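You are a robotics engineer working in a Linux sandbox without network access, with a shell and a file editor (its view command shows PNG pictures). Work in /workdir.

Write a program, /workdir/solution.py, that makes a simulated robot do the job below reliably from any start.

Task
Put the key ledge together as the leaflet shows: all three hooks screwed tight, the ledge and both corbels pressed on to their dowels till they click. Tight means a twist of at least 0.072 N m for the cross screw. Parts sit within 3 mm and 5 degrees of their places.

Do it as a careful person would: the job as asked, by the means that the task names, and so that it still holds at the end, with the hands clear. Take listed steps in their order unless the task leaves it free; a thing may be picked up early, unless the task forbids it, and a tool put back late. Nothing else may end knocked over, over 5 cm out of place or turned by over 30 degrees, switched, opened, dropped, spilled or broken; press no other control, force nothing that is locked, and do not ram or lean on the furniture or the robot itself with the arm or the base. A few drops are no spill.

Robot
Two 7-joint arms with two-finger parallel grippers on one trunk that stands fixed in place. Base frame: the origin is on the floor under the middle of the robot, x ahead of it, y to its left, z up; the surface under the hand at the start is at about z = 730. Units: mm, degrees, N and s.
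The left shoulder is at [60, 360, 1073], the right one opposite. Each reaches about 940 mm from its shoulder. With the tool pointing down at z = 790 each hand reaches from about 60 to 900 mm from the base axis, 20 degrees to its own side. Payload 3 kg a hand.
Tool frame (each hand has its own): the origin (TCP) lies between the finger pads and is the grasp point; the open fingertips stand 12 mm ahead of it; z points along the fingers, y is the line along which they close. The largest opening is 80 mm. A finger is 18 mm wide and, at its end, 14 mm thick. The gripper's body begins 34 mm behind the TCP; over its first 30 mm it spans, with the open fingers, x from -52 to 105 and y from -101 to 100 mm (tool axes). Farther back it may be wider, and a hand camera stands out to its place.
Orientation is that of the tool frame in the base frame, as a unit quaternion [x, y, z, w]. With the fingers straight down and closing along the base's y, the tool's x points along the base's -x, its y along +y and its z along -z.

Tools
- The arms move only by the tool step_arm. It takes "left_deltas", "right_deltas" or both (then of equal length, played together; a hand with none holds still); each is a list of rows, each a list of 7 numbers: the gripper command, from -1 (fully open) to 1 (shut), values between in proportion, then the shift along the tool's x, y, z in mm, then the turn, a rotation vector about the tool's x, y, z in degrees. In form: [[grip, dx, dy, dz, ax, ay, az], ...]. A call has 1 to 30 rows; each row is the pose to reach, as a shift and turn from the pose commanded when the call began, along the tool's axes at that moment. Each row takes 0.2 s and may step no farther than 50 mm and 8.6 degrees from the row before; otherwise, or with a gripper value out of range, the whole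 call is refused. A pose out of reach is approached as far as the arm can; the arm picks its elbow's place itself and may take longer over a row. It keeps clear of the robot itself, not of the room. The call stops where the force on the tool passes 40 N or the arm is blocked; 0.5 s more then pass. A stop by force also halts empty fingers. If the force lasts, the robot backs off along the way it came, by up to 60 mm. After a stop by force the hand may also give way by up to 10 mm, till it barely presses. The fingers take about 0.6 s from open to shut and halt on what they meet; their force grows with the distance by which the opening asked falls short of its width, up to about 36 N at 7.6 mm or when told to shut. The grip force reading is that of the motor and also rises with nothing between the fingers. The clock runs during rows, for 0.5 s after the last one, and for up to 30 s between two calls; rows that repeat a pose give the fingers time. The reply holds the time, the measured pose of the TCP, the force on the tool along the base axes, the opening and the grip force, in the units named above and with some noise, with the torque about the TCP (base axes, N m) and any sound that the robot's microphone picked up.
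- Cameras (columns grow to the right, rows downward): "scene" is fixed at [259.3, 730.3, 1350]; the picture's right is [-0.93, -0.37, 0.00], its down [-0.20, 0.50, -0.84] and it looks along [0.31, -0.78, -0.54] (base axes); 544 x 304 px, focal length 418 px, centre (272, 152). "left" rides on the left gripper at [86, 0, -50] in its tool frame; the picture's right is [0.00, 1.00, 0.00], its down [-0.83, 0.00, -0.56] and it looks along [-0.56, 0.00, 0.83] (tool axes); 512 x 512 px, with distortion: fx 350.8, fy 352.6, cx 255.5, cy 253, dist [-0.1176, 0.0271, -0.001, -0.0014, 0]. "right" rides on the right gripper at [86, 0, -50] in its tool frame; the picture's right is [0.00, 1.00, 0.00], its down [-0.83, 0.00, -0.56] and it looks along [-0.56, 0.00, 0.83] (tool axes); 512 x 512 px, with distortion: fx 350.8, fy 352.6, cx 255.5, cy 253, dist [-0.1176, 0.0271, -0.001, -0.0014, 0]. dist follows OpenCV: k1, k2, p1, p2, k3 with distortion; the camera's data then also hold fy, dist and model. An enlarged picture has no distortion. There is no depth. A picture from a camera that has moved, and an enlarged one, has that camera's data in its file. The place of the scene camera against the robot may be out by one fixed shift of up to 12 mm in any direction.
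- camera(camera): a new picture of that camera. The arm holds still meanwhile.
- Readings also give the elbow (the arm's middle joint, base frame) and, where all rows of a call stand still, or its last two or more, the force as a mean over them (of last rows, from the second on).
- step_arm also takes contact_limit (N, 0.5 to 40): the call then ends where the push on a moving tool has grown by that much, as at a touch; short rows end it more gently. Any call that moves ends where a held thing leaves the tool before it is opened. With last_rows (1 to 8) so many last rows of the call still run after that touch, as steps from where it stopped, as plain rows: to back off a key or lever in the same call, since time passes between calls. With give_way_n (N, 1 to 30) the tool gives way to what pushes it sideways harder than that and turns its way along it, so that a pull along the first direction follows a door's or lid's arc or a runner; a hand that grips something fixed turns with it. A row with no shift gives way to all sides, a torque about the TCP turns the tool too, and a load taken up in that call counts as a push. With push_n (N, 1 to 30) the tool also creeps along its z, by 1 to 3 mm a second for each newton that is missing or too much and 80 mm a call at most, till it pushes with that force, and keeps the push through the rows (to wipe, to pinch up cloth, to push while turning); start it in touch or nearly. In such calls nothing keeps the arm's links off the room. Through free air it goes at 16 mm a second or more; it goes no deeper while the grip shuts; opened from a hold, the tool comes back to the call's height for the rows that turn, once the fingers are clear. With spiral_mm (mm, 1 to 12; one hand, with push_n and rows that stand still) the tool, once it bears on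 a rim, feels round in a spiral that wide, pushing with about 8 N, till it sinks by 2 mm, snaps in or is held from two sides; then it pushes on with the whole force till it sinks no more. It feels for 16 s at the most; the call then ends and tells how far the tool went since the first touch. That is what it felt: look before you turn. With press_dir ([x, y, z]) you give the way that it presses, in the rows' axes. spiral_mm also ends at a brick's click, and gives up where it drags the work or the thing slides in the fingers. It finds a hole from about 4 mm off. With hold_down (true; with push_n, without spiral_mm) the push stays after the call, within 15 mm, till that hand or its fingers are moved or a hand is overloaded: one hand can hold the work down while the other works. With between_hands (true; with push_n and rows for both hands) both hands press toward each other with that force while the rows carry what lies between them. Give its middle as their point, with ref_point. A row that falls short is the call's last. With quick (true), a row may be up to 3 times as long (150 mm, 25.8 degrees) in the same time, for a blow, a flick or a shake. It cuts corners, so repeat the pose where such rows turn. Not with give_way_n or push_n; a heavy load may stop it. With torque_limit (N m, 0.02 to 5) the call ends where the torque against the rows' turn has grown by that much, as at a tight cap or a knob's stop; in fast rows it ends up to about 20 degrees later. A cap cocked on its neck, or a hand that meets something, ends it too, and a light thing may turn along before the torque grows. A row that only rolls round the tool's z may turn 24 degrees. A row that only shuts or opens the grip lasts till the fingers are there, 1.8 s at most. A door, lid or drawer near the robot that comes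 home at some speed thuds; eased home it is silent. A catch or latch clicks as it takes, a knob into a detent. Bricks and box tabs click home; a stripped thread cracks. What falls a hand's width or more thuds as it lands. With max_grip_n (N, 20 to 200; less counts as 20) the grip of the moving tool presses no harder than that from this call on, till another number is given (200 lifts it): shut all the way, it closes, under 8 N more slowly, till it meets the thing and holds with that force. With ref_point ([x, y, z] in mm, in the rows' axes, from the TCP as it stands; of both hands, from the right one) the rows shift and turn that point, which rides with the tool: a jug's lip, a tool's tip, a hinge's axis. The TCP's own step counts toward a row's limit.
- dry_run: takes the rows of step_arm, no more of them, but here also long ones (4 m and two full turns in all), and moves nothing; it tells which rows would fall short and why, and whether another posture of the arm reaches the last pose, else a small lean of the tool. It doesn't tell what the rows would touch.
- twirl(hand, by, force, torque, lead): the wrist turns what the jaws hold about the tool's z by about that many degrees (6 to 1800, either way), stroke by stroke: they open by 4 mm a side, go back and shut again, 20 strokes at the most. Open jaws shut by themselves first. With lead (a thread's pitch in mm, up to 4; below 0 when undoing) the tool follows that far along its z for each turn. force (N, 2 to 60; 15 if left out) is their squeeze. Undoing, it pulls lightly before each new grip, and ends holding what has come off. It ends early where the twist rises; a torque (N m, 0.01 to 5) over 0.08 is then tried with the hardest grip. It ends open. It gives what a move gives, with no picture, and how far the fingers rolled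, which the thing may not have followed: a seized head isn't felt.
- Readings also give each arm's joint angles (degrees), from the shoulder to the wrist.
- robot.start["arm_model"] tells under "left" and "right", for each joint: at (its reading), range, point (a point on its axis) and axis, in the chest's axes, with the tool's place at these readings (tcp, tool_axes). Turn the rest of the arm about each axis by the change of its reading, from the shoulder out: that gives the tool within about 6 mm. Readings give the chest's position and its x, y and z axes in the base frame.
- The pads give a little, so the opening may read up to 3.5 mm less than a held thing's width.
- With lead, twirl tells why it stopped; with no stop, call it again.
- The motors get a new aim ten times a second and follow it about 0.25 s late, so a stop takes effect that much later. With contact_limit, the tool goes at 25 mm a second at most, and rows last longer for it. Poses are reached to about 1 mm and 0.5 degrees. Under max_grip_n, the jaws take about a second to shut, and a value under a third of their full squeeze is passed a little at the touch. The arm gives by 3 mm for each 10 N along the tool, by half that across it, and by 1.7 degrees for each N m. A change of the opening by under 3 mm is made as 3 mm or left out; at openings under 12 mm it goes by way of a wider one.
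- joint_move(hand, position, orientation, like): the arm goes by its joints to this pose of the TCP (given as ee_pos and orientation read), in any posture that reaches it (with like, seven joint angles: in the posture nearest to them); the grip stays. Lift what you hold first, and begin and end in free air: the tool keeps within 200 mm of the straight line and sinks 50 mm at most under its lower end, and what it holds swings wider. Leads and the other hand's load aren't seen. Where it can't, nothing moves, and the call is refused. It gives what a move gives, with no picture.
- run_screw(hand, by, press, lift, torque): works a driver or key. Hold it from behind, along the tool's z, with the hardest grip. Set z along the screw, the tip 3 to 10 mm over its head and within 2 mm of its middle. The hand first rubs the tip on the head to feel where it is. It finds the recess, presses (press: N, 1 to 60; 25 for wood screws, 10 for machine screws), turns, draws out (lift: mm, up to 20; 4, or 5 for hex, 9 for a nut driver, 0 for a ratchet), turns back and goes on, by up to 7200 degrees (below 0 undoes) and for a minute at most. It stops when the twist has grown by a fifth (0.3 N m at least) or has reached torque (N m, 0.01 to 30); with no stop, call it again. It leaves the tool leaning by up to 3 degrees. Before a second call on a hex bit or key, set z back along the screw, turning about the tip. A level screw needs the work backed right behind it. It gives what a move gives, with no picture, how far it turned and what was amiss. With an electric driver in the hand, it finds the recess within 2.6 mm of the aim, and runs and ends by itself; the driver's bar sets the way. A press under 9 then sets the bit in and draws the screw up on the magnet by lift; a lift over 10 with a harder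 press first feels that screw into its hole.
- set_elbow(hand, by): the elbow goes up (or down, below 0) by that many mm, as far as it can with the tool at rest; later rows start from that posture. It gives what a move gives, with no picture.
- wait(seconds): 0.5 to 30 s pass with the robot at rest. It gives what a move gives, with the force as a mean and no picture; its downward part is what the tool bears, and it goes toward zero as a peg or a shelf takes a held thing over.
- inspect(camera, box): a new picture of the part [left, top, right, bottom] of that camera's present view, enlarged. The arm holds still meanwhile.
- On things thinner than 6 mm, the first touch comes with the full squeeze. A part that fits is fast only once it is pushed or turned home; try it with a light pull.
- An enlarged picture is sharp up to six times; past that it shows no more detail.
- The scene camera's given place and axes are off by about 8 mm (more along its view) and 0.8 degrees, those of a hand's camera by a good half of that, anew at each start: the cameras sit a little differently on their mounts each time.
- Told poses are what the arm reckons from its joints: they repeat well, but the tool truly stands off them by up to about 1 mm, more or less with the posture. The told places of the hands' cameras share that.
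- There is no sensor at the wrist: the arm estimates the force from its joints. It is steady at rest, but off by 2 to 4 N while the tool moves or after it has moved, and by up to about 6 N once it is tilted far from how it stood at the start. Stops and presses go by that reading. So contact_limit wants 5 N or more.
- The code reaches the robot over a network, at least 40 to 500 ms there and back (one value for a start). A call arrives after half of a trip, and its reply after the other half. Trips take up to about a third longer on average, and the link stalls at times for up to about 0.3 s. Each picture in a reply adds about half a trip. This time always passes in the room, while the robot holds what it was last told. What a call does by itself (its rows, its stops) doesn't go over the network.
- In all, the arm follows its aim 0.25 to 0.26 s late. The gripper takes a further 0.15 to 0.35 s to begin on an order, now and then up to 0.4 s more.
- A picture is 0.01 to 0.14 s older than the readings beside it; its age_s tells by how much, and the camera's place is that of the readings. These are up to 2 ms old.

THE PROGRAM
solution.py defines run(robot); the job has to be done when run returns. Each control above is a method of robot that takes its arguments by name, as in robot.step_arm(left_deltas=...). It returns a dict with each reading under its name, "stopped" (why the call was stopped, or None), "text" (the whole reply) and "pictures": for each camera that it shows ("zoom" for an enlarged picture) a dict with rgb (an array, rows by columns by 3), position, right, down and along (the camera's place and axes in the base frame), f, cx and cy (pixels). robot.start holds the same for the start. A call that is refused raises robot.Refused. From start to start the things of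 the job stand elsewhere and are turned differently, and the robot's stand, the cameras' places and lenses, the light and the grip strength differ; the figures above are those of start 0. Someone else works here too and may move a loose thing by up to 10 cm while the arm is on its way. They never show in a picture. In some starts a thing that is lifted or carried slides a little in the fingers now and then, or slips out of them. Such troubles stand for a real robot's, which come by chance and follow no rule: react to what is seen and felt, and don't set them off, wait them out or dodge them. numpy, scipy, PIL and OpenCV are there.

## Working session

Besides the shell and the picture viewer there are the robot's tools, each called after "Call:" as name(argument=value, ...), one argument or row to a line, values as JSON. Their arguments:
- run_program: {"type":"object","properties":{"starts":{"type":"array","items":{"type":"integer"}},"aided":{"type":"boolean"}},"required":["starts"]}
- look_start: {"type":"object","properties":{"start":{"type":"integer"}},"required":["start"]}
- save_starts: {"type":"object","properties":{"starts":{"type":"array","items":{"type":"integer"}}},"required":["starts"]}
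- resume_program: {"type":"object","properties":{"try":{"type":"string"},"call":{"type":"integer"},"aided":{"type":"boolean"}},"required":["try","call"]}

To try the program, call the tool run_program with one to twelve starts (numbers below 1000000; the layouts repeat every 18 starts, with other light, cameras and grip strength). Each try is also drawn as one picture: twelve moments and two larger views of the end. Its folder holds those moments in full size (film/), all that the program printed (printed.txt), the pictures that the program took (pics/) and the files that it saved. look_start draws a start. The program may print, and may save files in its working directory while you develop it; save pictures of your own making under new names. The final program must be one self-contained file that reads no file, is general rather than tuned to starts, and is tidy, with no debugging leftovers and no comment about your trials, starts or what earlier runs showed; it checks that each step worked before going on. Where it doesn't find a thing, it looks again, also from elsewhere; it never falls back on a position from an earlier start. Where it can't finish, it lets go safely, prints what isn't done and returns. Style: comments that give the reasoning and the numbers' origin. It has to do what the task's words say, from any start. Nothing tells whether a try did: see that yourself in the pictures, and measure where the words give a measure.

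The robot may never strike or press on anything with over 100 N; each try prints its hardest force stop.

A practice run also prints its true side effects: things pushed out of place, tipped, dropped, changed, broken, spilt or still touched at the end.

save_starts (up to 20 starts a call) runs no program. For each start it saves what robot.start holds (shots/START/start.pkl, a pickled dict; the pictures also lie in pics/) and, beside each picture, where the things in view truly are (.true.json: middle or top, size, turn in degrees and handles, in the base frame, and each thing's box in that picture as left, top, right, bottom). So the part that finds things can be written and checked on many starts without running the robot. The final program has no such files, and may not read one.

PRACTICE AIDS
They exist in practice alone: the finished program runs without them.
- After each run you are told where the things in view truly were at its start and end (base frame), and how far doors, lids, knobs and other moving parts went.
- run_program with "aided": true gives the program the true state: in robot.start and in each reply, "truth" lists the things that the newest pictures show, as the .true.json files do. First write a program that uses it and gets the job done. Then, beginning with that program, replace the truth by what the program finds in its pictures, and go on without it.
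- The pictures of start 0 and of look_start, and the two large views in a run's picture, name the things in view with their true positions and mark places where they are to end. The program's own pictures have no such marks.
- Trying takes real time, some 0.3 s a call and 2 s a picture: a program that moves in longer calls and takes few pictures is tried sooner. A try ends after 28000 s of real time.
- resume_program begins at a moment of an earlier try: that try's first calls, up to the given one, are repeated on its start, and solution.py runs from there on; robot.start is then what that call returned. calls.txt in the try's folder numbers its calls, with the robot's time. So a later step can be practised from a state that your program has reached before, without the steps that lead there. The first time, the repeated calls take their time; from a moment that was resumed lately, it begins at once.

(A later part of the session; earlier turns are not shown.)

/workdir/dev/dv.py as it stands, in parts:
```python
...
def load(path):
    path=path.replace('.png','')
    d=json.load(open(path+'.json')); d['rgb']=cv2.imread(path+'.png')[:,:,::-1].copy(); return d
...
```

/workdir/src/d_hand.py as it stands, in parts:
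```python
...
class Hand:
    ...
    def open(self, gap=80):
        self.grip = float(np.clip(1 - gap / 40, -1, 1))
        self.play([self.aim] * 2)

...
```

```bash
cd /workdir; cat dev/rec.py dev/e1.py dev/mk.sh dev/mont.py dev/lst.py
```

```text
# ---- dev only
import pickle, time, traceback
np.set_printoptions(suppress=True, precision=2, linewidth=170)
LOG = []
def log(*a):
    LOG.append(' '.join(str(x) for x in a))
class Recorder:
    def __init__(s, robot):
        s.robot, s.start, s.Refused, s.tape, s.truth = robot, robot.start, robot.Refused, [], robot.start.get('truth')
    def __getattr__(s, name):
        def f(**kw):
            try: r = getattr(s.robot, name)(**kw)
            except s.robot.Refused as e:
                s.tape.append((name, kw, str(e))); log('REFUSED', name, e); raise
            s.tape.append((name, kw, r))
            if r.get('truth'): s.truth = r['truth']
            extra = [l for l in r['text'].split('\n') if not l.startswith(('time:', 'left_', 'right_', 'chest ')) and 'joints allow' not in l and 'every row is in reach' not in l and not l.startswith('truth')]
            if extra: log(f'  [{len(s.tape)} {name} t={r.get("time")}]', ' | '.join(extra)[:600])
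            return dict(r)
        return f
def dump(name, view, items, others=()):
    im = np.ascontiguousarray(view.rgb[:, :, ::-1]).copy()
    for shape, pose in items:
        p, t = view.visible(shape, pose, view.fingers + list(others))
        if len(p):
            for u in view.project(apply(pose, p)):
                cv2.circle(im, (int(round(u[0] * 16)), int(round(u[1] * 16))), 12, (0, 255, 0), -1, cv2.LINE_AA, 4)
    dump.n = getattr(dump, 'n', 0) + 1
    cv2.imwrite(f'd{dump.n:03d}_{name}.jpg', im)
def recorded(main):
    def run(robot):
        rec = Recorder(robot)
        try: main(rec)
        except Exception: log(traceback.format_exc()); print(traceback.format_exc()[-600:])
        open('log.txt', 'w').write('\n'.join(LOG) + '\n')
        pickle.dump((robot.start, rec.tape), open('tape.pkl', 'wb'))
    return run
def truth_pose(t):
    T=frame(t['centre'],rot(Z,t['yaw']+90)); return T@frame((0,0,-t['size'][2]/2))
def calibrate(hand, board):
    views=[]
    for yaw,lean,d,y in ((0,25,300,80),(-80,0,190,110),(70,0,190,110),(0,0,190,80)):
        hand.move(hand.viewpoint(apply(board,(-10,hand.side*y,18)),d,upright(hand.side*yaw,lean)),settle=3)
        views.append(hand.picture())
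    m0=hand.mount
    place=lambda v:(lambda x:(frame(x[6:9])@board@frame(R=rot(Z,x[9])),v.tool@m0@nudge(x)))
    x,t=fit([(v,BOARD,place(v),v.fingers) for v in views],[5,5,8,1,1,1,5,5,2,1],[10,10,8,6,4,3,2,1,1])
    log(hand.name,'BA',x,t[:,0]/t[:,1])
    board=place(views[0])(x)[0]; m0=m0@nudge(x)
    hand.mount=m0
    hand.open(24); fv=[hand.zoom(apply(hand.pose,box_corners((-9,9),(-24,24),(-6,12))),2)]
    hand.open(70); fv+=[hand.zoom(apply(hand.pose,box_corners((-9,9),sorted((35*s,49*s)),(-6,12))),4) for s in (1,-1)]
    pad=lambda v,s:(lambda x:(frame(s*v.gap/2*Y),m0@nudge(x)))
    x,t=fit([(v,BOARD,place(v),v.fingers) for v in views]+[(v,PADS[s],pad(v,s),()) for v in fv for s in (1,-1)],[3,3,3,.5,.5,.5,3,3,3,1],[2,2,1.5,1,.7,.5,.4,.3])
    log(hand.name,'joint',x,t[:,0]/np.maximum(t[:,1],1))
    board=place(views[0])(x)[0]; hand.mount=m0@nudge(x); log(' board',board[:3,3],'mount',hand.mount[:3,3])
    for v in views:
        v.mount=hand.mount; b,s=refine([v],BOARD,board,[2,2,2,.3,.3,.5],[1.5,1,.7,.5]); log('  view',b[:3,3],turn_vector(b),round(s,2))
    return board
def local_board(hand,board,others=(),name='board'):
    v=hand.picture(); b,s=refine([v],BOARD,board,[1.5,1.5,1.5,.1,.1,.2],[2,1.5,1,.7,.5],others,about=frame(hand.pose[:3,3]))
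    log(' local board',b[:3,3],turn_vector(b),round(s,2)); return b,v
def in_hand(hand,shape,rel,slack=(2,.3,2,.5,3,.5)):
    v=hand.zoom(apply(hand.pose@rel,shape.corners),5)
    p,s=refine([v],shape,v.tool@rel,slack,[2,1.5,1,.7,.5,.4,.3],about=v.tool)
    new=inv(v.tool)@p; d=new@inv(rel); log(' in hand',d[:3,3],turn_vector(d),round(s,2)); dump('held',v,[(shape,p)]); return new
def pick(hand,shape,pose,grasp,width,free=(4,4,1,.5,.5,3)):
    G=pose@grasp
    hand.open(width+20); hand.move(frame([*hand.aim[:2,3],880],hand.aim[:3,:3]),shifted(G,Z*(880-G[2,3])),shifted(G,65*Z),settle=3)
    v=hand.zoom(apply(pose,shape.corners),10)
    p,s=refine([v],shape,pose,free,[4,3,2,1.5,1,.7,.5]); log(' seen',p[:3,3]-pose[:3,3],turn_vector(p@inv(pose)),round(s,2)); dump('seen',v,[(shape,p)])
    G=p@grasp; hand.move(shifted(G,30*Z),G,step=15); hand.trim(G); log(' gap',hand.shut(),hand.read('force'),hand.read('finger_force'))
    rel=inv(hand.pose)@p; hand.move(shifted(G,Z*(850-G[2,3])),step=20); return rel
def choose(hand,pose,seat,grasps):
    return min(grasps,key=lambda g:max(abs(hand.roll(pose@g)+45),abs(hand.roll(seat@g)+45)))
def main(robot):
    rd=dict(robot.start); L,R=Hand(robot,'left',rd),Hand(robot,'right',rd)
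    T=robot.truth; get=lambda n:[t for t in T if t['name']==n]
    b0=frame(get('back board')[0]['centre'][:2]+[738])
    R.move(frame((400,-430,1030),DOWN))
    board=calibrate(L,b0)
    # fingertip height by touch
    L.shut(); L.move(frame(apply(board,(25,40,18+12+25)),DOWN),settle=3); b,v=local_board(L,board)
    L.touch(-30*Z,5,1); L.call('wait',seconds=0.5); log('touch: tcp above board top',L.pose[2,3]-b[2,3]-18,L.read('force'))
    L.move(shifted(L.aim,60*Z))
    hooks=[truth_pose(t) for t in get('key hook') if t['tilt']==0]
    for k,pose in enumerate(hooks[:2]):
        seat=frame(POCKETS[k]+(15.5,))
        g=choose(L,pose,board@seat,[frame((-15,0,36),upright(y)) for y in (0,180)])
        rel=pick(L,HOOK,pose,g,14)
        L.move(shifted(board@seat@inv(rel),60*Z),shifted(board@seat@inv(rel),12*Z),settle=3)
        rel=in_hand(L,HOOK,rel); b,v=local_board(L,board,[(HOOK,L.pose@rel)]); dump('board',v,[(BOARD,b)])
        G=b@seat@inv(rel); L.move(shifted(G,4*Z)); L.trim(shifted(G,4*Z))
        hit=L.touch(-8*Z,5,0.7); L.call('wait',seconds=0.5); log('hook down',hit,L.pose[:3,3]-G[:3,3],L.read('force'))
        L.open(34); L.move(shifted(L.aim,60*Z),step=20,settle=3)
        b,v=local_board(L,board,[(HOOK,b@seat)]); v=L.zoom(apply(b@seat,HOOK.corners))
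        p,s=refine([v],HOOK,b@seat,[2,2,2,3,3,3],[2,1.5,1,.7,.5]); d=inv(b@seat)@p; log('hook at',d[:3,3],turn_vector(d),round(s,2)); dump('placed',v,[(HOOK,p)])
    pose=truth_pose(max(get('cross screw'),key=lambda t:t['centre'][1])); pose=frame([*pose[:2,3],board[2,3]])
    hole=frame((POCKETS[0][0]+13,POCKETS[0][1],18.5))
    rel=pick(L,SCREW,pose,frame((0,0,19.5+6),upright(-90)),9,(4,4,1,.1,.1,.1))
    rel=in_hand(L,SCREW,rel,(2,.3,.5,.5,3,.01))
    Rm=upright(-180); G=frame(apply(board@hole,(0,0,0))-Rm@rel[:3,3],Rm)
    L.move(shifted(G,60*Z),shifted(G,8*Z),settle=3)
    rel=in_hand(L,SCREW,rel,(2,.3,.5,.5,3,.01)); hk=board@frame(POCKETS[0]+(15.5,))
    b,v=local_board(L,board,[(HOOK,hk),(SCREW,L.pose@rel)]); dump('board',v,[(BOARD,b),(HOOK,b@inv(board)@hk)])
    G=frame(apply(b@hole,(0,0,0))-Rm@rel[:3,3],Rm); L.move(shifted(G,2*Z)); L.trim(shifted(G,2*Z))
    L.zoom(apply(L.pose@rel,SCREW.corners))
    hit=L.touch(-16*Z,5,0.7); L.call('wait',seconds=0.5); log('screw down',hit,L.pose[:3,3]-G[:3,3],L.read('force'),len(robot.tape))
    L.zoom(apply(L.pose@rel,SCREW.corners))
    pickle.dump((L.mount,board,b,rel),open('state.pkl','wb'))
run=recorded(main)
#!/bin/bash
cd /workdir; cat src/a_geom.py src/b_models.py src/c_view.py src/d_hand.py dev/rec.py "$@" > solution.py; python3 -c "import solution"
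import sys
from PIL import Image, ImageDraw
out=sys.argv[1]; n=int(sys.argv[2]); fs=sys.argv[3:]
rot=False
if fs[0]=='-r': rot=True; fs=fs[1:]
ims=[Image.open(f).convert('RGB') for f in fs]
if rot: ims=[i.rotate(180) for i in ims]
w=max(i.width for i in ims); h=max(i.height for i in ims)
W=Image.new('RGB',(w*n,h*((len(ims)+n-1)//n)))
d=ImageDraw.Draw(W)
for k,i in enumerate(ims):
    W.paste(i,(w*(k%n),h*(k//n))); d.text((w*(k%n)+3,h*(k//n)+3),fs[k].split('/')[-1],fill=(255,0,255))
W.save(out)
import json,glob,pickle,sys
for s in map(int,sys.argv[1:]):
    seen={}
    for c in ['scene','left','right']:
        d=json.load(open(f'shots/{s}/pics/000_{c}.true.json'))
        for t in d['things']:
            seen[(t['name'],tuple(t['centre']))]=t
    b=[t for t in seen.values() if t['name']=='back board'][0]
    p=pickle.load(open(f'shots/{s}/start.pkl','rb'))
    print('---',s,'board',b['centre'],b['yaw'],'L',p['left_ee_pos'],'R',p['right_ee_pos'], 'scene',p['pictures']['scene']['position'])
    o=''
    for k in sorted(seen):
        t=seen[k]
        if t['name']=='back board': continue
        c=t['centre']
        o+=f"{t['name'].split()[-1]}({c[0]-b['centre'][0]:.0f},{c[1]-b['centre'][1]:.0f},{c[2]:.0f} y{t['yaw']:.0f}"+(f" t{t['tilt']}" if t['tilt'] else '')+") "
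    print(o)
```

View /workdir/start0/pics/000_scene.png

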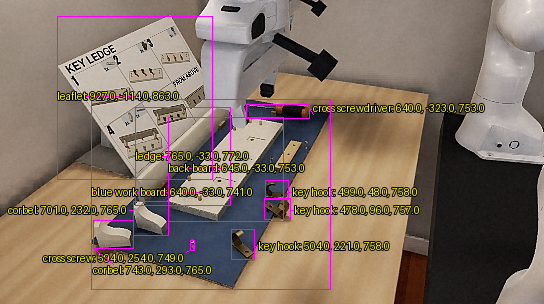

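```bash
cd /workdir; ls runs/007_start0 runs/007_start0/pics | head -80; cat runs/007_start0/log.txt | grep -v "taken\|times" | head -80; python3 dev/lst.py 0 1 2 3 4 5 6 7 8 9 10 11 12 13 14 15 16 17
```

```text
runs/007_start0:
calls.txt
d001_seen.jpg
d002_held.jpg
d003_board.jpg
d004_placed.jpg
d005_seen.jpg
d006_held.jpg
d007_board.jpg
d008_placed.jpg
d009_seen.jpg
d010_held.jpg
d011_held.jpg
d012_board.jpg
film
film.png
log.txt
pics
printed.txt
solution.py
state.pkl
tape.pkl

runs/007_start0/pics:
000_left.json
000_left.png
000_right.json
000_right.png
000_scene.json
000_scene.png
003_left.json
003_left.png
006_left.json
006_left.png
009_left.json
009_left.png
011_left.json
011_left.png
014_zoom.json
014_zoom.png
016_zoom.json
016_zoom.png
017_zoom.json
017_zoom.png
021_left.json
021_left.png
029_zoom.json
029_zoom.png
039_zoom.json
039_zoom.png
040_left.json
040_left.png
051_left.json
051_left.png
052_zoom.json
052_zoom.png
055_zoom.json
055_zoom.png
066_zoom.json
066_zoom.png
067_left.json
067_left.png
078_left.json
078_left.png
079_zoom.json
079_zoom.png
083_zoom.json
083_zoom.png
091_zoom.json
091_zoom.png
094_zoom.json
094_zoom.png
095_left.json
095_left.png
100_zoom.json
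100_zoom.png
104_zoom.json
104_zoom.png
left BA [-2.29  1.6  11.27  0.19  0.09 -0.3  -0.17 -0.54  1.11  0.04] [0.9  0.87 0.96 0.98]
left joint [-0.43  0.33  0.32  0.05  0.11 -0.06  0.24  0.04 -0.08  0.08] [0.88 0.86 0.97 0.92 1.   1.   1.   0.   0.   1.  ]
 board [645.07 -33.5  739.03] mount [ 78.2   -2.71 -41.99]
  view [645.09 -33.31 738.62] [0.07 0.02 0.16] 0.9
  view [644.92 -33.29 739.32] [0.11 0.15 0.14] 0.92
  view [645.24 -33.28 738.9 ] [-0.05  0.13  0.17] 0.97
  view [645.32 -33.58 738.8 ] [0.01 0.14 0.12] 1.0
 local board [645.32 -33.55 738.97] [-0.03  0.02  0.1 ] 1.0
  [18 step_arm t=32.5] stopped in row 28 (left hand): the force on the tool changed by as much as was asked; the commanded pose now lies on the row's line, as far along as the tool got
touch: tcp above board top 12.026506870066783 [-0.7 -1.   0.9]
 seen [ 0.65 -0.95 -0.27] [ 0.02 -0.05  0.03] 0.99
 gap 13.6 [-0.3 -0.7 -0.9] 36.0
 in hand [-0.1  -0.21  1.2 ] [0.25 1.56 0.31] 0.73
 local board [644.42 -33.45 739.11] [0.   0.   0.13] 0.98
  [37 step_arm t=63.0] stopped in row 7 (left hand): the force on the tool changed by as much as was asked; the commanded pose now lies on the row's line, as far along as the tool got
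hook down True [0.13 0.28 1.33] [-0.3 -4.  -0.2]
 local board [644.66 -33.3  739.02] [-0.   -0.01  0.17] 0.9
hook at [1.13 0.04 1.95] [-0.08  1.36  0.99] 0.63
 seen [-1.05 -0.57  0.38] [ 0.18 -0.49 -0.09] 0.99
 gap 13.7 [ 0.  -1.1  0. ] 36.2
 in hand [-2.3  -0.57  0.12] [-0.31  3.32 -0.1 ] 0.99
 local board [645.26 -33.54 739.03] [0.   0.01 0.11] 0.83
  [59 step_arm t=94.5] stopped in row 9 (left hand): the force on the tool changed by as much as was asked; the commanded pose now lies on the row's line, as far along as the tool got
hook down True [-0.12  0.63  0.59] [-0.8 -1.6  0.6]
 local board [644.92 -33.22 738.64] [0.   0.02 0.16] 0.87
hook at [0.65 0.6  1.05] [ 0.11 -1.98  0.57] 1.0
 seen [-0.11 -1.17 -0.49] [-0.04  0.01  0.  ] 0.96
 gap 8.2 [ 0.8  0.7 -0.3] 36.2
 in hand [-0.18  0.17 -0.23] [ 0.37 -0.62 -0.  ] 0.96
 in hand [ 0.1   0.08 -0.09] [ 0.07 -0.49 -0.  ] 0.94
 local board [644.32 -33.25 739.17] [-0.04 -0.01  0.16] 0.91
  [83 step_arm t=126.4] stopped in row 5 (left hand): the force on the tool changed by as much as was asked; the commanded pose now lies on the row's line, as far along as the tool got
screw down True [-1.42  0.52  3.48] [ 0.4 -1.1 -0.5] 84
--- 0 board [645.0, -33.0, 753.0] -90.0 L [454.7, 251.5, 1078.8] R [593.2, -237.6, 1014.3] scene [ 259.3  730.3 1350. ]
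board(-5,0,741 y-90) corbel(56,265,765 y-90) corbel(98,326,765 y-65) screw(-151,-128,749 y-174) screw(-91,-29,749 y174) screw(-51,287,749 y-179) screwdriver(-5,-290,753 y0) hook(-167,129,757 y-98 t20) hook(-146,81,758 y105) hook(-141,254,758 y64) leaflet(282,-81,863 y-92) ledge(120,0,772 y-90) 
--- 1 board [695.0, 67.0, 753.0] -90.0 L [461.0, 345.2, 1017.6] R [661.7, -137.7, 1064.5] scene [ 307.   718.8 1453.7]
board(-5,0,741 y-90) corbel(-14,326,765 y36) corbel(85,323,765 y-23) screw(-168,231,741 y-136) screw(-146,-168,749 y-8) screw(-97,18,749 y-13) screwdriver(-5,-290,753 y0) hook(-162,-58,758 y111) hook(-146,162,758 y-75) hook(-85,313,758 y-38) leaflet(270,-20,863 y-89) ledge(120,0,772 y-90) 
--- 2 board [645.0, 17.0, 753.0] -90.0 L [491.3, 282.2, 1075.1] R [558.7, -163.4, 1038.4] scene [  92.4  960.6 1607.3]
board(-5,0,741 y-90) corbel(-28,351,763 y-139 t14) corbel(56,265,765 y-90) screw(-151,-193,749 y9) screw(-150,190,749 y96) screw(-117,58,749 y-141) screwdriver(-5,-290,753 y0) hook(-170,46,756 y-41 t18) hook(-96,300,758 y172) hook(47,345,758 y-158 t21) ledge(120,0,772 y-90) 
--- 3 board [695.0, 67.0, 753.0] -90.0 L [409.6, 350.7, 1058.1] R [610.8, -34.4, 1067.1] scene [ 418.2  123.  1714.1]
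board(-5,0,741 y-90) corbel(-125,305,765 y18) corbel(-44,327,765 y-76) screw(-169,42,741 y18) screw(-140,54,749 y-105) screw(-94,24,749 y81) screwdriver(-5,-290,753 y0) hook(-177,-12,755 y80 t12) hook(-166,129,758 y-82 t22) hook(-120,185,758 y-86) ledge(120,0,772 y-90) 
--- 4 board [645.0, 17.0, 753.0] -90.0 L [528.8, 349.4, 1038.2] R [540.2, -156.4, 1058.5] scene [ 348.6   68.8 1723.9]
board(-5,0,741 y-90) corbel(-149,220,765 y-67) corbel(6,319,765 y68) screw(-153,-165,749 y-127) screw(-148,-62,749 y-51) screw(-120,-75,749 y-90) screwdriver(-5,-290,753 y0) hook(-120,125,758 y-93) hook(-106,4,758 y-107) hook(-87,329,758 y32) ledge(120,0,772 y-90) 
--- 5 board [645.0, -83.0, 753.0] -90.0 L [500.7, 175.5, 1001.5] R [588.2, -162.0, 1059.5] scene [ 282.8  642.6 1392.6]
board(-5,0,741 y-90) corbel(20,316,765 y86) corbel(105,345,765 y-8 t16) screw(-155,-92,749 y-53) screw(-113,31,749 y36) screw(-94,310,749 y128) screwdriver(-5,-290,753 y0) hook(-167,29,758 y60) hook(-120,125,758 y-93) hook(12,365,750 y-53) leaflet(279,15,863 y-91) ledge(120,0,772 y-90) 
--- 6 board [645.0, -133.0, 753.0] -90.0 L [647.1, 239.0, 1033.9] R [446.5, -289.3, 1034.9] scene [ 252.5   82.4 1729.5]
board(-5,0,741 y-90) corbel(-27,288,765 y-104) corbel(60,369,740 y-64 t90) screw(-135,-174,749 y-97) screw(-122,16,749 y70) screwdriver(-5,-290,753 y0) hook(-164,-67,758 y108) hook(-164,80,758 y98) hook(124,278,758 y129) ledge(120,0,772 y-90) 
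--- 7 board [645.0, -133.0, 753.0] -90.0 L [509.7, 267.1, 989.0] R [464.4, -231.4, 981.5] scene [ 353.   -17.8 1720.6]
board(-5,0,741 y-90) corbel(110,337,765 y128) corbel(140,275,765 y79) screw(-169,-152,741 y-123) screw(-155,-12,749 y60) screw(-125,10,749 y89) screwdriver(-5,-290,753 y0) hook(-130,242,758 y163) hook(-86,308,758 y-124) hook(39,371,750 y47) ledge(120,0,772 y-90) 
--- 8 board [645.0, -33.0, 753.0] -90.0 L [450.4, 264.7, 991.5] R [512.0, -157.5, 1026.6] scene [ 227.2   13.  1662.1]
board(-5,0,741 y-90) corbel(49,317,765 y108) corbel(191,246,740 y142 t90) screw(-168,-141,741 y116) screw(-147,8,749 y-54) screw(-95,31,749 y36) screwdriver(-5,-290,753 y0) hook(-157,57,758 y146) hook(-138,127,758 y54) hook(-91,-44,758 y171) ledge(120,0,772 y-90) 
--- 9 board [745.0, -83.0, 753.0] -90.0 L [527.0, 349.1, 1071.2] R [608.9, -163.6, 1009.4] scene [ 557.2  725.8 1375.6]
board(-5,0,741 y-90) corbel(-15,368,757 y128) corbel(105,301,765 y177) screw(-131,-187,749 y113) screw(-127,92,749 y-37) screw(-102,12,749 y-40) screwdriver(-5,-290,753 y0) hook(-142,50,758 y-88) hook(-139,299,758 y131) hook(-41,311,758 y-70) ledge(120,0,772 y-90) 
--- 10 board [645.0, -133.0, 753.0] -90.0 L [497.7, 242.9, 1063.6] R [615.5, -279.7, 1076.4] scene [ 237.5   16.2 1672.8]
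board(-5,0,741 y-90) corbel(-93,320,765 y36) corbel(131,264,765 y-36) screw(-167,96,741 y-50) screw(-163,128,741 y18) screwdriver(-5,-290,753 y0) hook(-145,178,758 y-30) hook(-143,251,758 y70) hook(-120,125,758 y-93) leaflet(281,57,863 y-87) ledge(120,0,772 y-90) 
--- 11 board [695.0, -83.0, 753.0] -90.0 L [578.3, 324.5, 1060.4] R [541.0, -184.5, 986.1] scene [ 455.4   45.4 1753.2]
board(-5,0,741 y-90) corbel(-58,331,765 y-165) corbel(11,356,762 y-43 t12) screw(-158,-48,749 y-75) screw(-152,14,749 y-17) screw(-133,153,749 y61) screwdriver(-5,-290,753 y0) hook(-167,-104,758 y92) hook(-144,-179,758 y-168) hook(-142,244,758 y107) ledge(120,0,772 y-90) 
--- 12 board [645.0, -133.0, 753.0] -90.0 L [550.7, 232.8, 1084.0] R [582.4, -244.6, 1055.7] scene [ 340.2  -79.7 1708.9]
board(-5,0,741 y-90) corbel(-63,307,765 y-32) corbel(26,324,765 y-62) screw(-164,111,741 y128) screw(-121,29,749 y137) screw(-120,60,749 y-73) screwdriver(-5,-290,753 y0) hook(-148,151,758 y86) hook(-132,239,758 y-165) hook(125,295,758 y5) leaflet(274,20,863 y-87) ledge(120,0,772 y-90) 
--- 13 board [645.0, -33.0, 753.0] -90.0 L [538.4, 290.3, 1030.7] R [658.8, -221.2, 1072.7] scene [ 239.9   14.9 1684.9]
board(-5,0,741 y-90) corbel(-39,339,765 y169) corbel(62,376,740 y-15 t90) screwdriver(-5,-290,753 y0) hook(-129,249,758 y-99) hook(-120,65,758 y-88) hook(-120,125,758 y-93) leaflet(278,-18,863 y-93) ledge(120,0,772 y-90) 
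--- 14 board [695.0, 17.0, 753.0] -90.0 L [537.0, 343.8, 1006.5] R [575.4, -173.7, 1048.1] scene [ 385.   738.6 1390.1]
board(-5,0,741 y-90) corbel(5,329,765 y113) corbel(83,334,765 y-48) screw(-170,-190,741 y-100) screw(-135,168,749 y75) screw(-94,25,749 y-73) screwdriver(-5,-290,753 y0) hook(-204,176,738 y-15 t93) hook(-164,27,758 y-79 t22) hook(-92,299,758 y-50) ledge(120,0,772 y-90) 
--- 15 board [695.0, 17.0, 753.0] -90.0 L [569.8, 376.5, 1006.2] R [557.7, -101.8, 994.8] scene [ 435.   801.6 1348.7]
board(-5,0,741 y-90) corbel(-171,258,763 y127 t13) corbel(-71,325,765 y77) screw(-142,148,749 y43) screw(-127,86,749 y-49) screw(-95,31,749 y-111) screwdriver(-5,-290,753 y0) hook(-176,-135,755 y119 t12) hook(-165,5,758 y104) hook(98,348,757 y-145 t18) ledge(120,0,772 y-90) 
--- 16 board [645.0, -83.0, 753.0] -90.0 L [620.9, 217.6, 1001.6] R [566.4, -245.6, 1029.8] scene [  57.3  602.9 1347.6]
board(-5,0,741 y-90) corbel(-118,319,765 y-47) corbel(56,305,765 y-74) screw(-165,-97,741 y-178) screw(-145,-162,749 y-170) screw(-121,26,749 y-138) screwdriver(-5,-290,753 y0) hook(-171,-37,756 y143 t17) hook(-155,-201,758 y124) hook(103,372,750 y-73) leaflet(290,-85,863 y-90) ledge(120,0,772 y-90) 
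--- 17 board [695.0, 17.0, 753.0] -90.0 L [429.2, 342.2, 1062.4] R [616.9, -128.8, 1059.0] scene [ 469.8  321.9 1714. ]
board(-5,0,741 y-90) corbel(-156,266,765 y142) corbel(-9,311,765 y-89) screw(-159,-182,749 y-1) screw(-157,-81,749 y-11) screw(-83,-18,749 y-43) screwdriver(-5,-290,753 y0) hook(-201,106,738 y176 t93) hook(-101,52,758 y87) hook(125,258,758 y-23) ledge(120,0,772 y-90) 
```

```bash
cd /workdir; python3 dev/mont.py dev/m.png 3 -r runs/007_start0/d001_seen.jpg runs/007_start0/d006_held.jpg runs/007_start0/d008_placed.jpg runs/007_start0/d011_held.jpg runs/007_start0/d012_board.jpg runs/007_start0/pics/104_zoom.png; cat shots/0/pics/000_left.true.json | head -c 2500
```

```text
{"time_s": 0.0, "things": [{"name": "key hook", "centre": [478.0, 96.0, 757.0], "size": [18.0, 48.0, 40.0], "yaw": -98.0, "tilt": 20, "foot_top_z": [730.0, 784.0], "box": [95, 114, 125, 163]}, {"name": "key hook", "centre": [504.0, 221.0, 758.0], "size": [18.0, 48.0, 40.0], "yaw": 64.0, "tilt": 0, "foot_top_z": [738.0, 778.0], "box": [214, 133, 246, 186]}, {"name": "key hook", "centre": [499.0, 48.0, 758.0], "size": [18.0, 48.0, 40.0], "yaw": 105.0, "tilt": 0, "foot_top_z": [738.0, 778.0], "box": [58, 131, 96, 183]}, {"name": "cross screw", "centre": [594.0, 254.0, 749.0], "size": [9.0, 9.0, 22.0], "yaw": -179.0, "tilt": 0, "foot_top_z": [738.0, 760.0], "box": [255, 225, 263, 238]}, {"name": "ledge", "centre": [765.0, -33.0, 772.0], "size": [420.0, 16.0, 68.0], "yaw": -90.0, "tilt": 0, "foot_top_z": [738.0, 806.0], "box": [-19, 315, 208, 361]}, {"name": "cross screw", "centre": [554.0, -62.0, 749.0], "size": [9.0, 9.0, 22.0], "yaw": 174.0, "tilt": 0, "foot_top_z": [738.0, 760.0], "box": [-6, 197, 9, 209]}, {"name": "corbel", "centre": [701.0, 232.0, 765.0], "size": [20.0, 60.0, 54.0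], "yaw": -90.0, "tilt": 0, "foot_top_z": [738.0, 792.0], "box": [234, 275, 250, 335]}, {"name": "corbel", "centre": [743.0, 293.0, 765.0], "size": [20.0, 60.0, 54.0], "yaw": -65.0, "tilt": 0, "foot_top_z": [738.0, 792.0], "box": [270, 298, 301, 356]}, {"name": "cross screw", "centre": [494.0, -161.0, 749.0], "size": [9.0, 9.0, 22.0], "yaw": -174.0, "tilt": 0, "foot_top_z": [738.0, 760.0]}, {"name": "cross screwdriver", "centre": [640.0, -323.0, 753.0], "size": [204.0, 34.0, 31.0], "yaw": 0.0, "tilt": 0, "foot_top_z": [738.0, 769.0], "handles": [[584.0, -323.0, 753.0]]}, {"name": "back board", "centre": [645.0, -33.0, 753.0], "size": [400.0, 120.0, 31.0], "yaw": -90.0, "tilt": 0, "foot_top_z": [738.0, 769.0], "box": [-20, 219, 198, 305]}, {"name": "blue work board", "centre": [640.0, -33.0, 741.0], "size": [680.0, 310.0, 22.0], "yaw": -90.0, "tilt": 0, "foot_top_z": [730.0, 752.0], "box": [-18, 136, 308, 337]}, {"name": "leaflet", "centre": [927.0, -114.0, 863.0], "size": [420.0, 193.0, 265.0], "yaw": -92.0, "tilt": 0, "foot_top_z": [730.0, 995.0], "box": [-17, 353, 180, 527]}]}
```

View /workdir/dev/m.png

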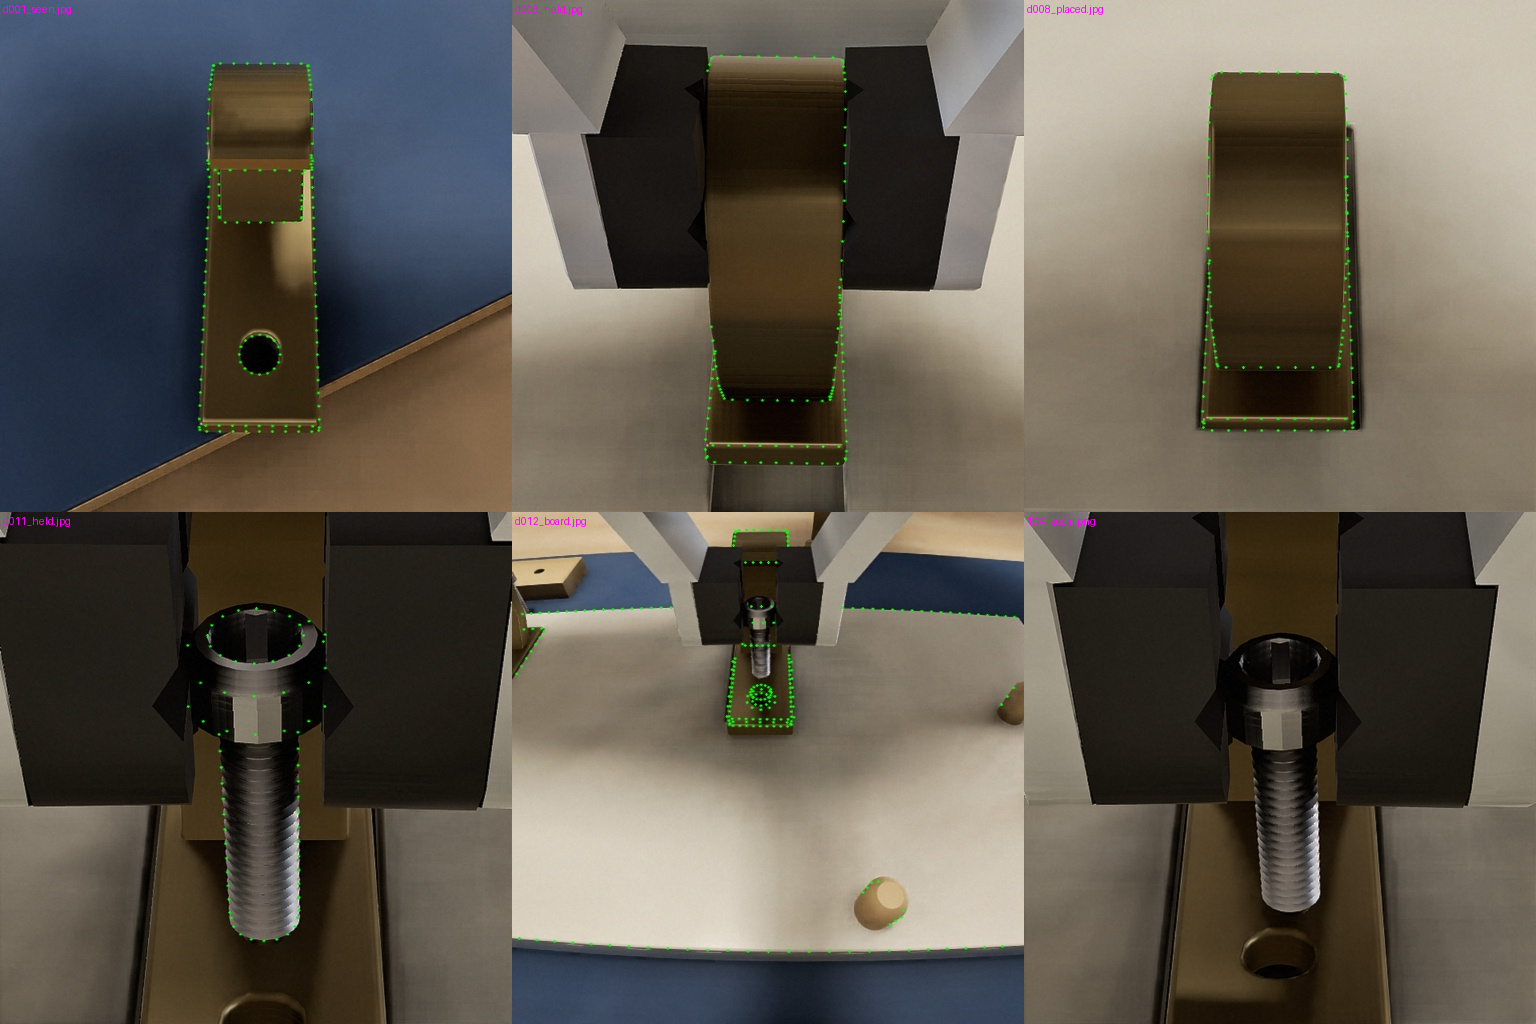

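```bash
cd /workdir; head -30 runs/007_start0/calls.txt | cut -c1-200; wc -l runs/007_start0/calls.txt; tail -5 runs/007_start0/calls.txt | cut -c1-200; python3 -c "
import pickle
s,t=pickle.load(open('runs/007_start0/tape.pkl','rb'))
print(len(t)); print([ (i+1,n) for i,(n,k,r) in enumerate(t)][:30]); print(s.keys()); print(t[0][2].keys()); print(t[0][2]['text'][:1500])
"; ls -la runs/007_start0/tape.pkl; df -h /workdir | tail -1
```

```text
1 2.4 s step_arm
2 5.0 s step_arm
3 5.1 s camera
4 9.2 s step_arm
5 9.3 s camera
6 14.3 s step_arm
7 14.4 s camera
8 17.5 s step_arm
9 17.6 s camera
10 19.6 s step_arm
11 19.7 s inspect
12 21.3 s step_arm
13 21.4 s inspect
14 21.6 s inspect
15 24.4 s step_arm
16 26.2 s step_arm
17 26.3 s camera
18 32.5 s step_arm
19 33.6 s wait
20 35.0 s step_arm
21 36.4 s step_arm
22 39.8 s step_arm
23 39.9 s inspect
24 42.2 s step_arm
25 43.4 s step_arm
26 44.8 s step_arm
27 46.0 s step_arm
28 48.0 s step_arm
29 49.8 s step_arm
30 55.6 s step_arm
85 runs/007_start0/calls.txt
81 124.6 s step_arm
82 124.7 s inspect
83 126.4 s step_arm
84 127.5 s wait
85 127.6 s inspect
85
[(1, 'step_arm'), (2, 'step_arm'), (3, 'camera'), (4, 'step_arm'), (5, 'camera'), (6, 'step_arm'), (7, 'camera'), (8, 'step_arm'), (9, 'camera'), (10, 'step_arm'), (11, 'inspect'), (12, 'step_arm'), (13, 'inspect'), (14, 'inspect'), (15, 'step_arm'), (16, 'step_arm'), (17, 'camera'), (18, 'step_arm'), (19, 'wait'), (20, 'step_arm'), (21, 'step_arm'), (22, 'step_arm'), (23, 'inspect'), (24, 'step_arm'), (25, 'step_arm'), (26, 'step_arm'), (27, 'step_arm'), (28, 'step_arm'), (29, 'step_arm'), (30, 'step_arm')]
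dict_keys(['stopped', 'text', 'time', 'left_ee_pos', 'left_orientation', 'left_force', 'left_torque', 'left_finger_gap', 'left_finger_force', 'left_joint angles', 'left_elbow', 'right_ee_pos', 'right_orientation', 'right_force', 'right_torque', 'right_finger_gap', 'right_finger_force', 'right_joint angles', 'right_elbow', 'chest position', 'chest axes', 'truth', 'pictures', 'arm_model'])
dict_keys(['stopped', 'text', 'time', 'left_ee_pos', 'left_orientation', 'left_force', 'left_mean force', 'left_torque', 'left_finger_gap', 'left_finger_force', 'left_joint angles', 'left_elbow', 'right_ee_pos', 'right_orientation', 'right_force', 'right_mean force', 'right_torque', 'right_finger_gap', 'right_finger_force', 'right_joint angles', 'right_elbow', "right joints allow a turn about the tool's z of", 'chest position', 'chest axes', 'truth', 'pictures'])
time: 2.4
left_ee_pos: [454.7, 251.4, 1078.9]
left_orientation: [0.001, 1.0, 0.0, 0.0]
left_force: [-0.2, 0.6, 1.2]
left_mean force: [-0.01, 0.48, 1.0]
left_torque: [-0.02, -0.1, -0.1]
left_finger_gap: 80.0
left_finger_force: 0.1
left_joint angles: [6.0, -24.8, 8.7, 142.7, 4.1, 61.9, 11.9]
left_elbow: [1.0, 354.0, 1394.0]
right_ee_pos: [400.0, -430.0, 1029.7]
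right_orientation: [-0.002, 1.0, 0.001, 0.001]
right_force: [0.6, -0.1, -0.6]
right_mean force: [-0.11, -0.37, -0.46]
right_torque: [0.02, 0.26, -0.03]
right_finger_gap: 80.0
right_finger_force: 0.1
right_joint angles: [-3.5, -33.9, -8.1, 157.4, -5.3, 56.2, -7.5]
right_elbow: [-48.9, -365.1, 1381.1]
right joints allow a turn about the tool's z of: [180.0, -250.0]
chest position: [0.0, -0.1, 1073.1]
chest axes: [[1.0, -0.0001, 0.0001], [0.0001, 1.0, 0.0], [-0.0001, 0.0, 1.0]]
-rw-r--r-- 1 agent agent 21275280 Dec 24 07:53 runs/007_start0/tape.pkl
/dev/vda        252G  1.6G   80G   2% /
```

```bash
cd /workdir; python3 -c "
import pickle
s,t=pickle.load(open('runs/007_start0/tape.pkl','rb'))
for i,(n,k,r) in enumerate(t):
    if n in('camera','inspect') and i>20:
        print(i+1,n,r['left_ee_pos'],r['left_orientation'],[(x['name'][-5:],x['centre'],x['yaw'],x['tilt'],x['foot_top_z']) for x in r['truth'] if x['name'] in('key hook','cross screw')])
"; python3 dev/mont.py dev/m.png 3 -r runs/007_start0/d002_held.jpg runs/007_start0/d003_board.jpg runs/007_start0/d004_placed.jpg
```

```text
Traceback (most recent call last):
  File "<string>", line 6, in <module>
    print(i+1,n,r['left_ee_pos'],r['left_orientation'],[(x['name'][-5:],x['centre'],x['yaw'],x['tilt'],x['foot_top_z']) for x in r['truth'] if x['name'] in('key hook','cross screw')])
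                ~^^^^^^^^^^^^^^^
KeyError: 'left_ee_pos'
```

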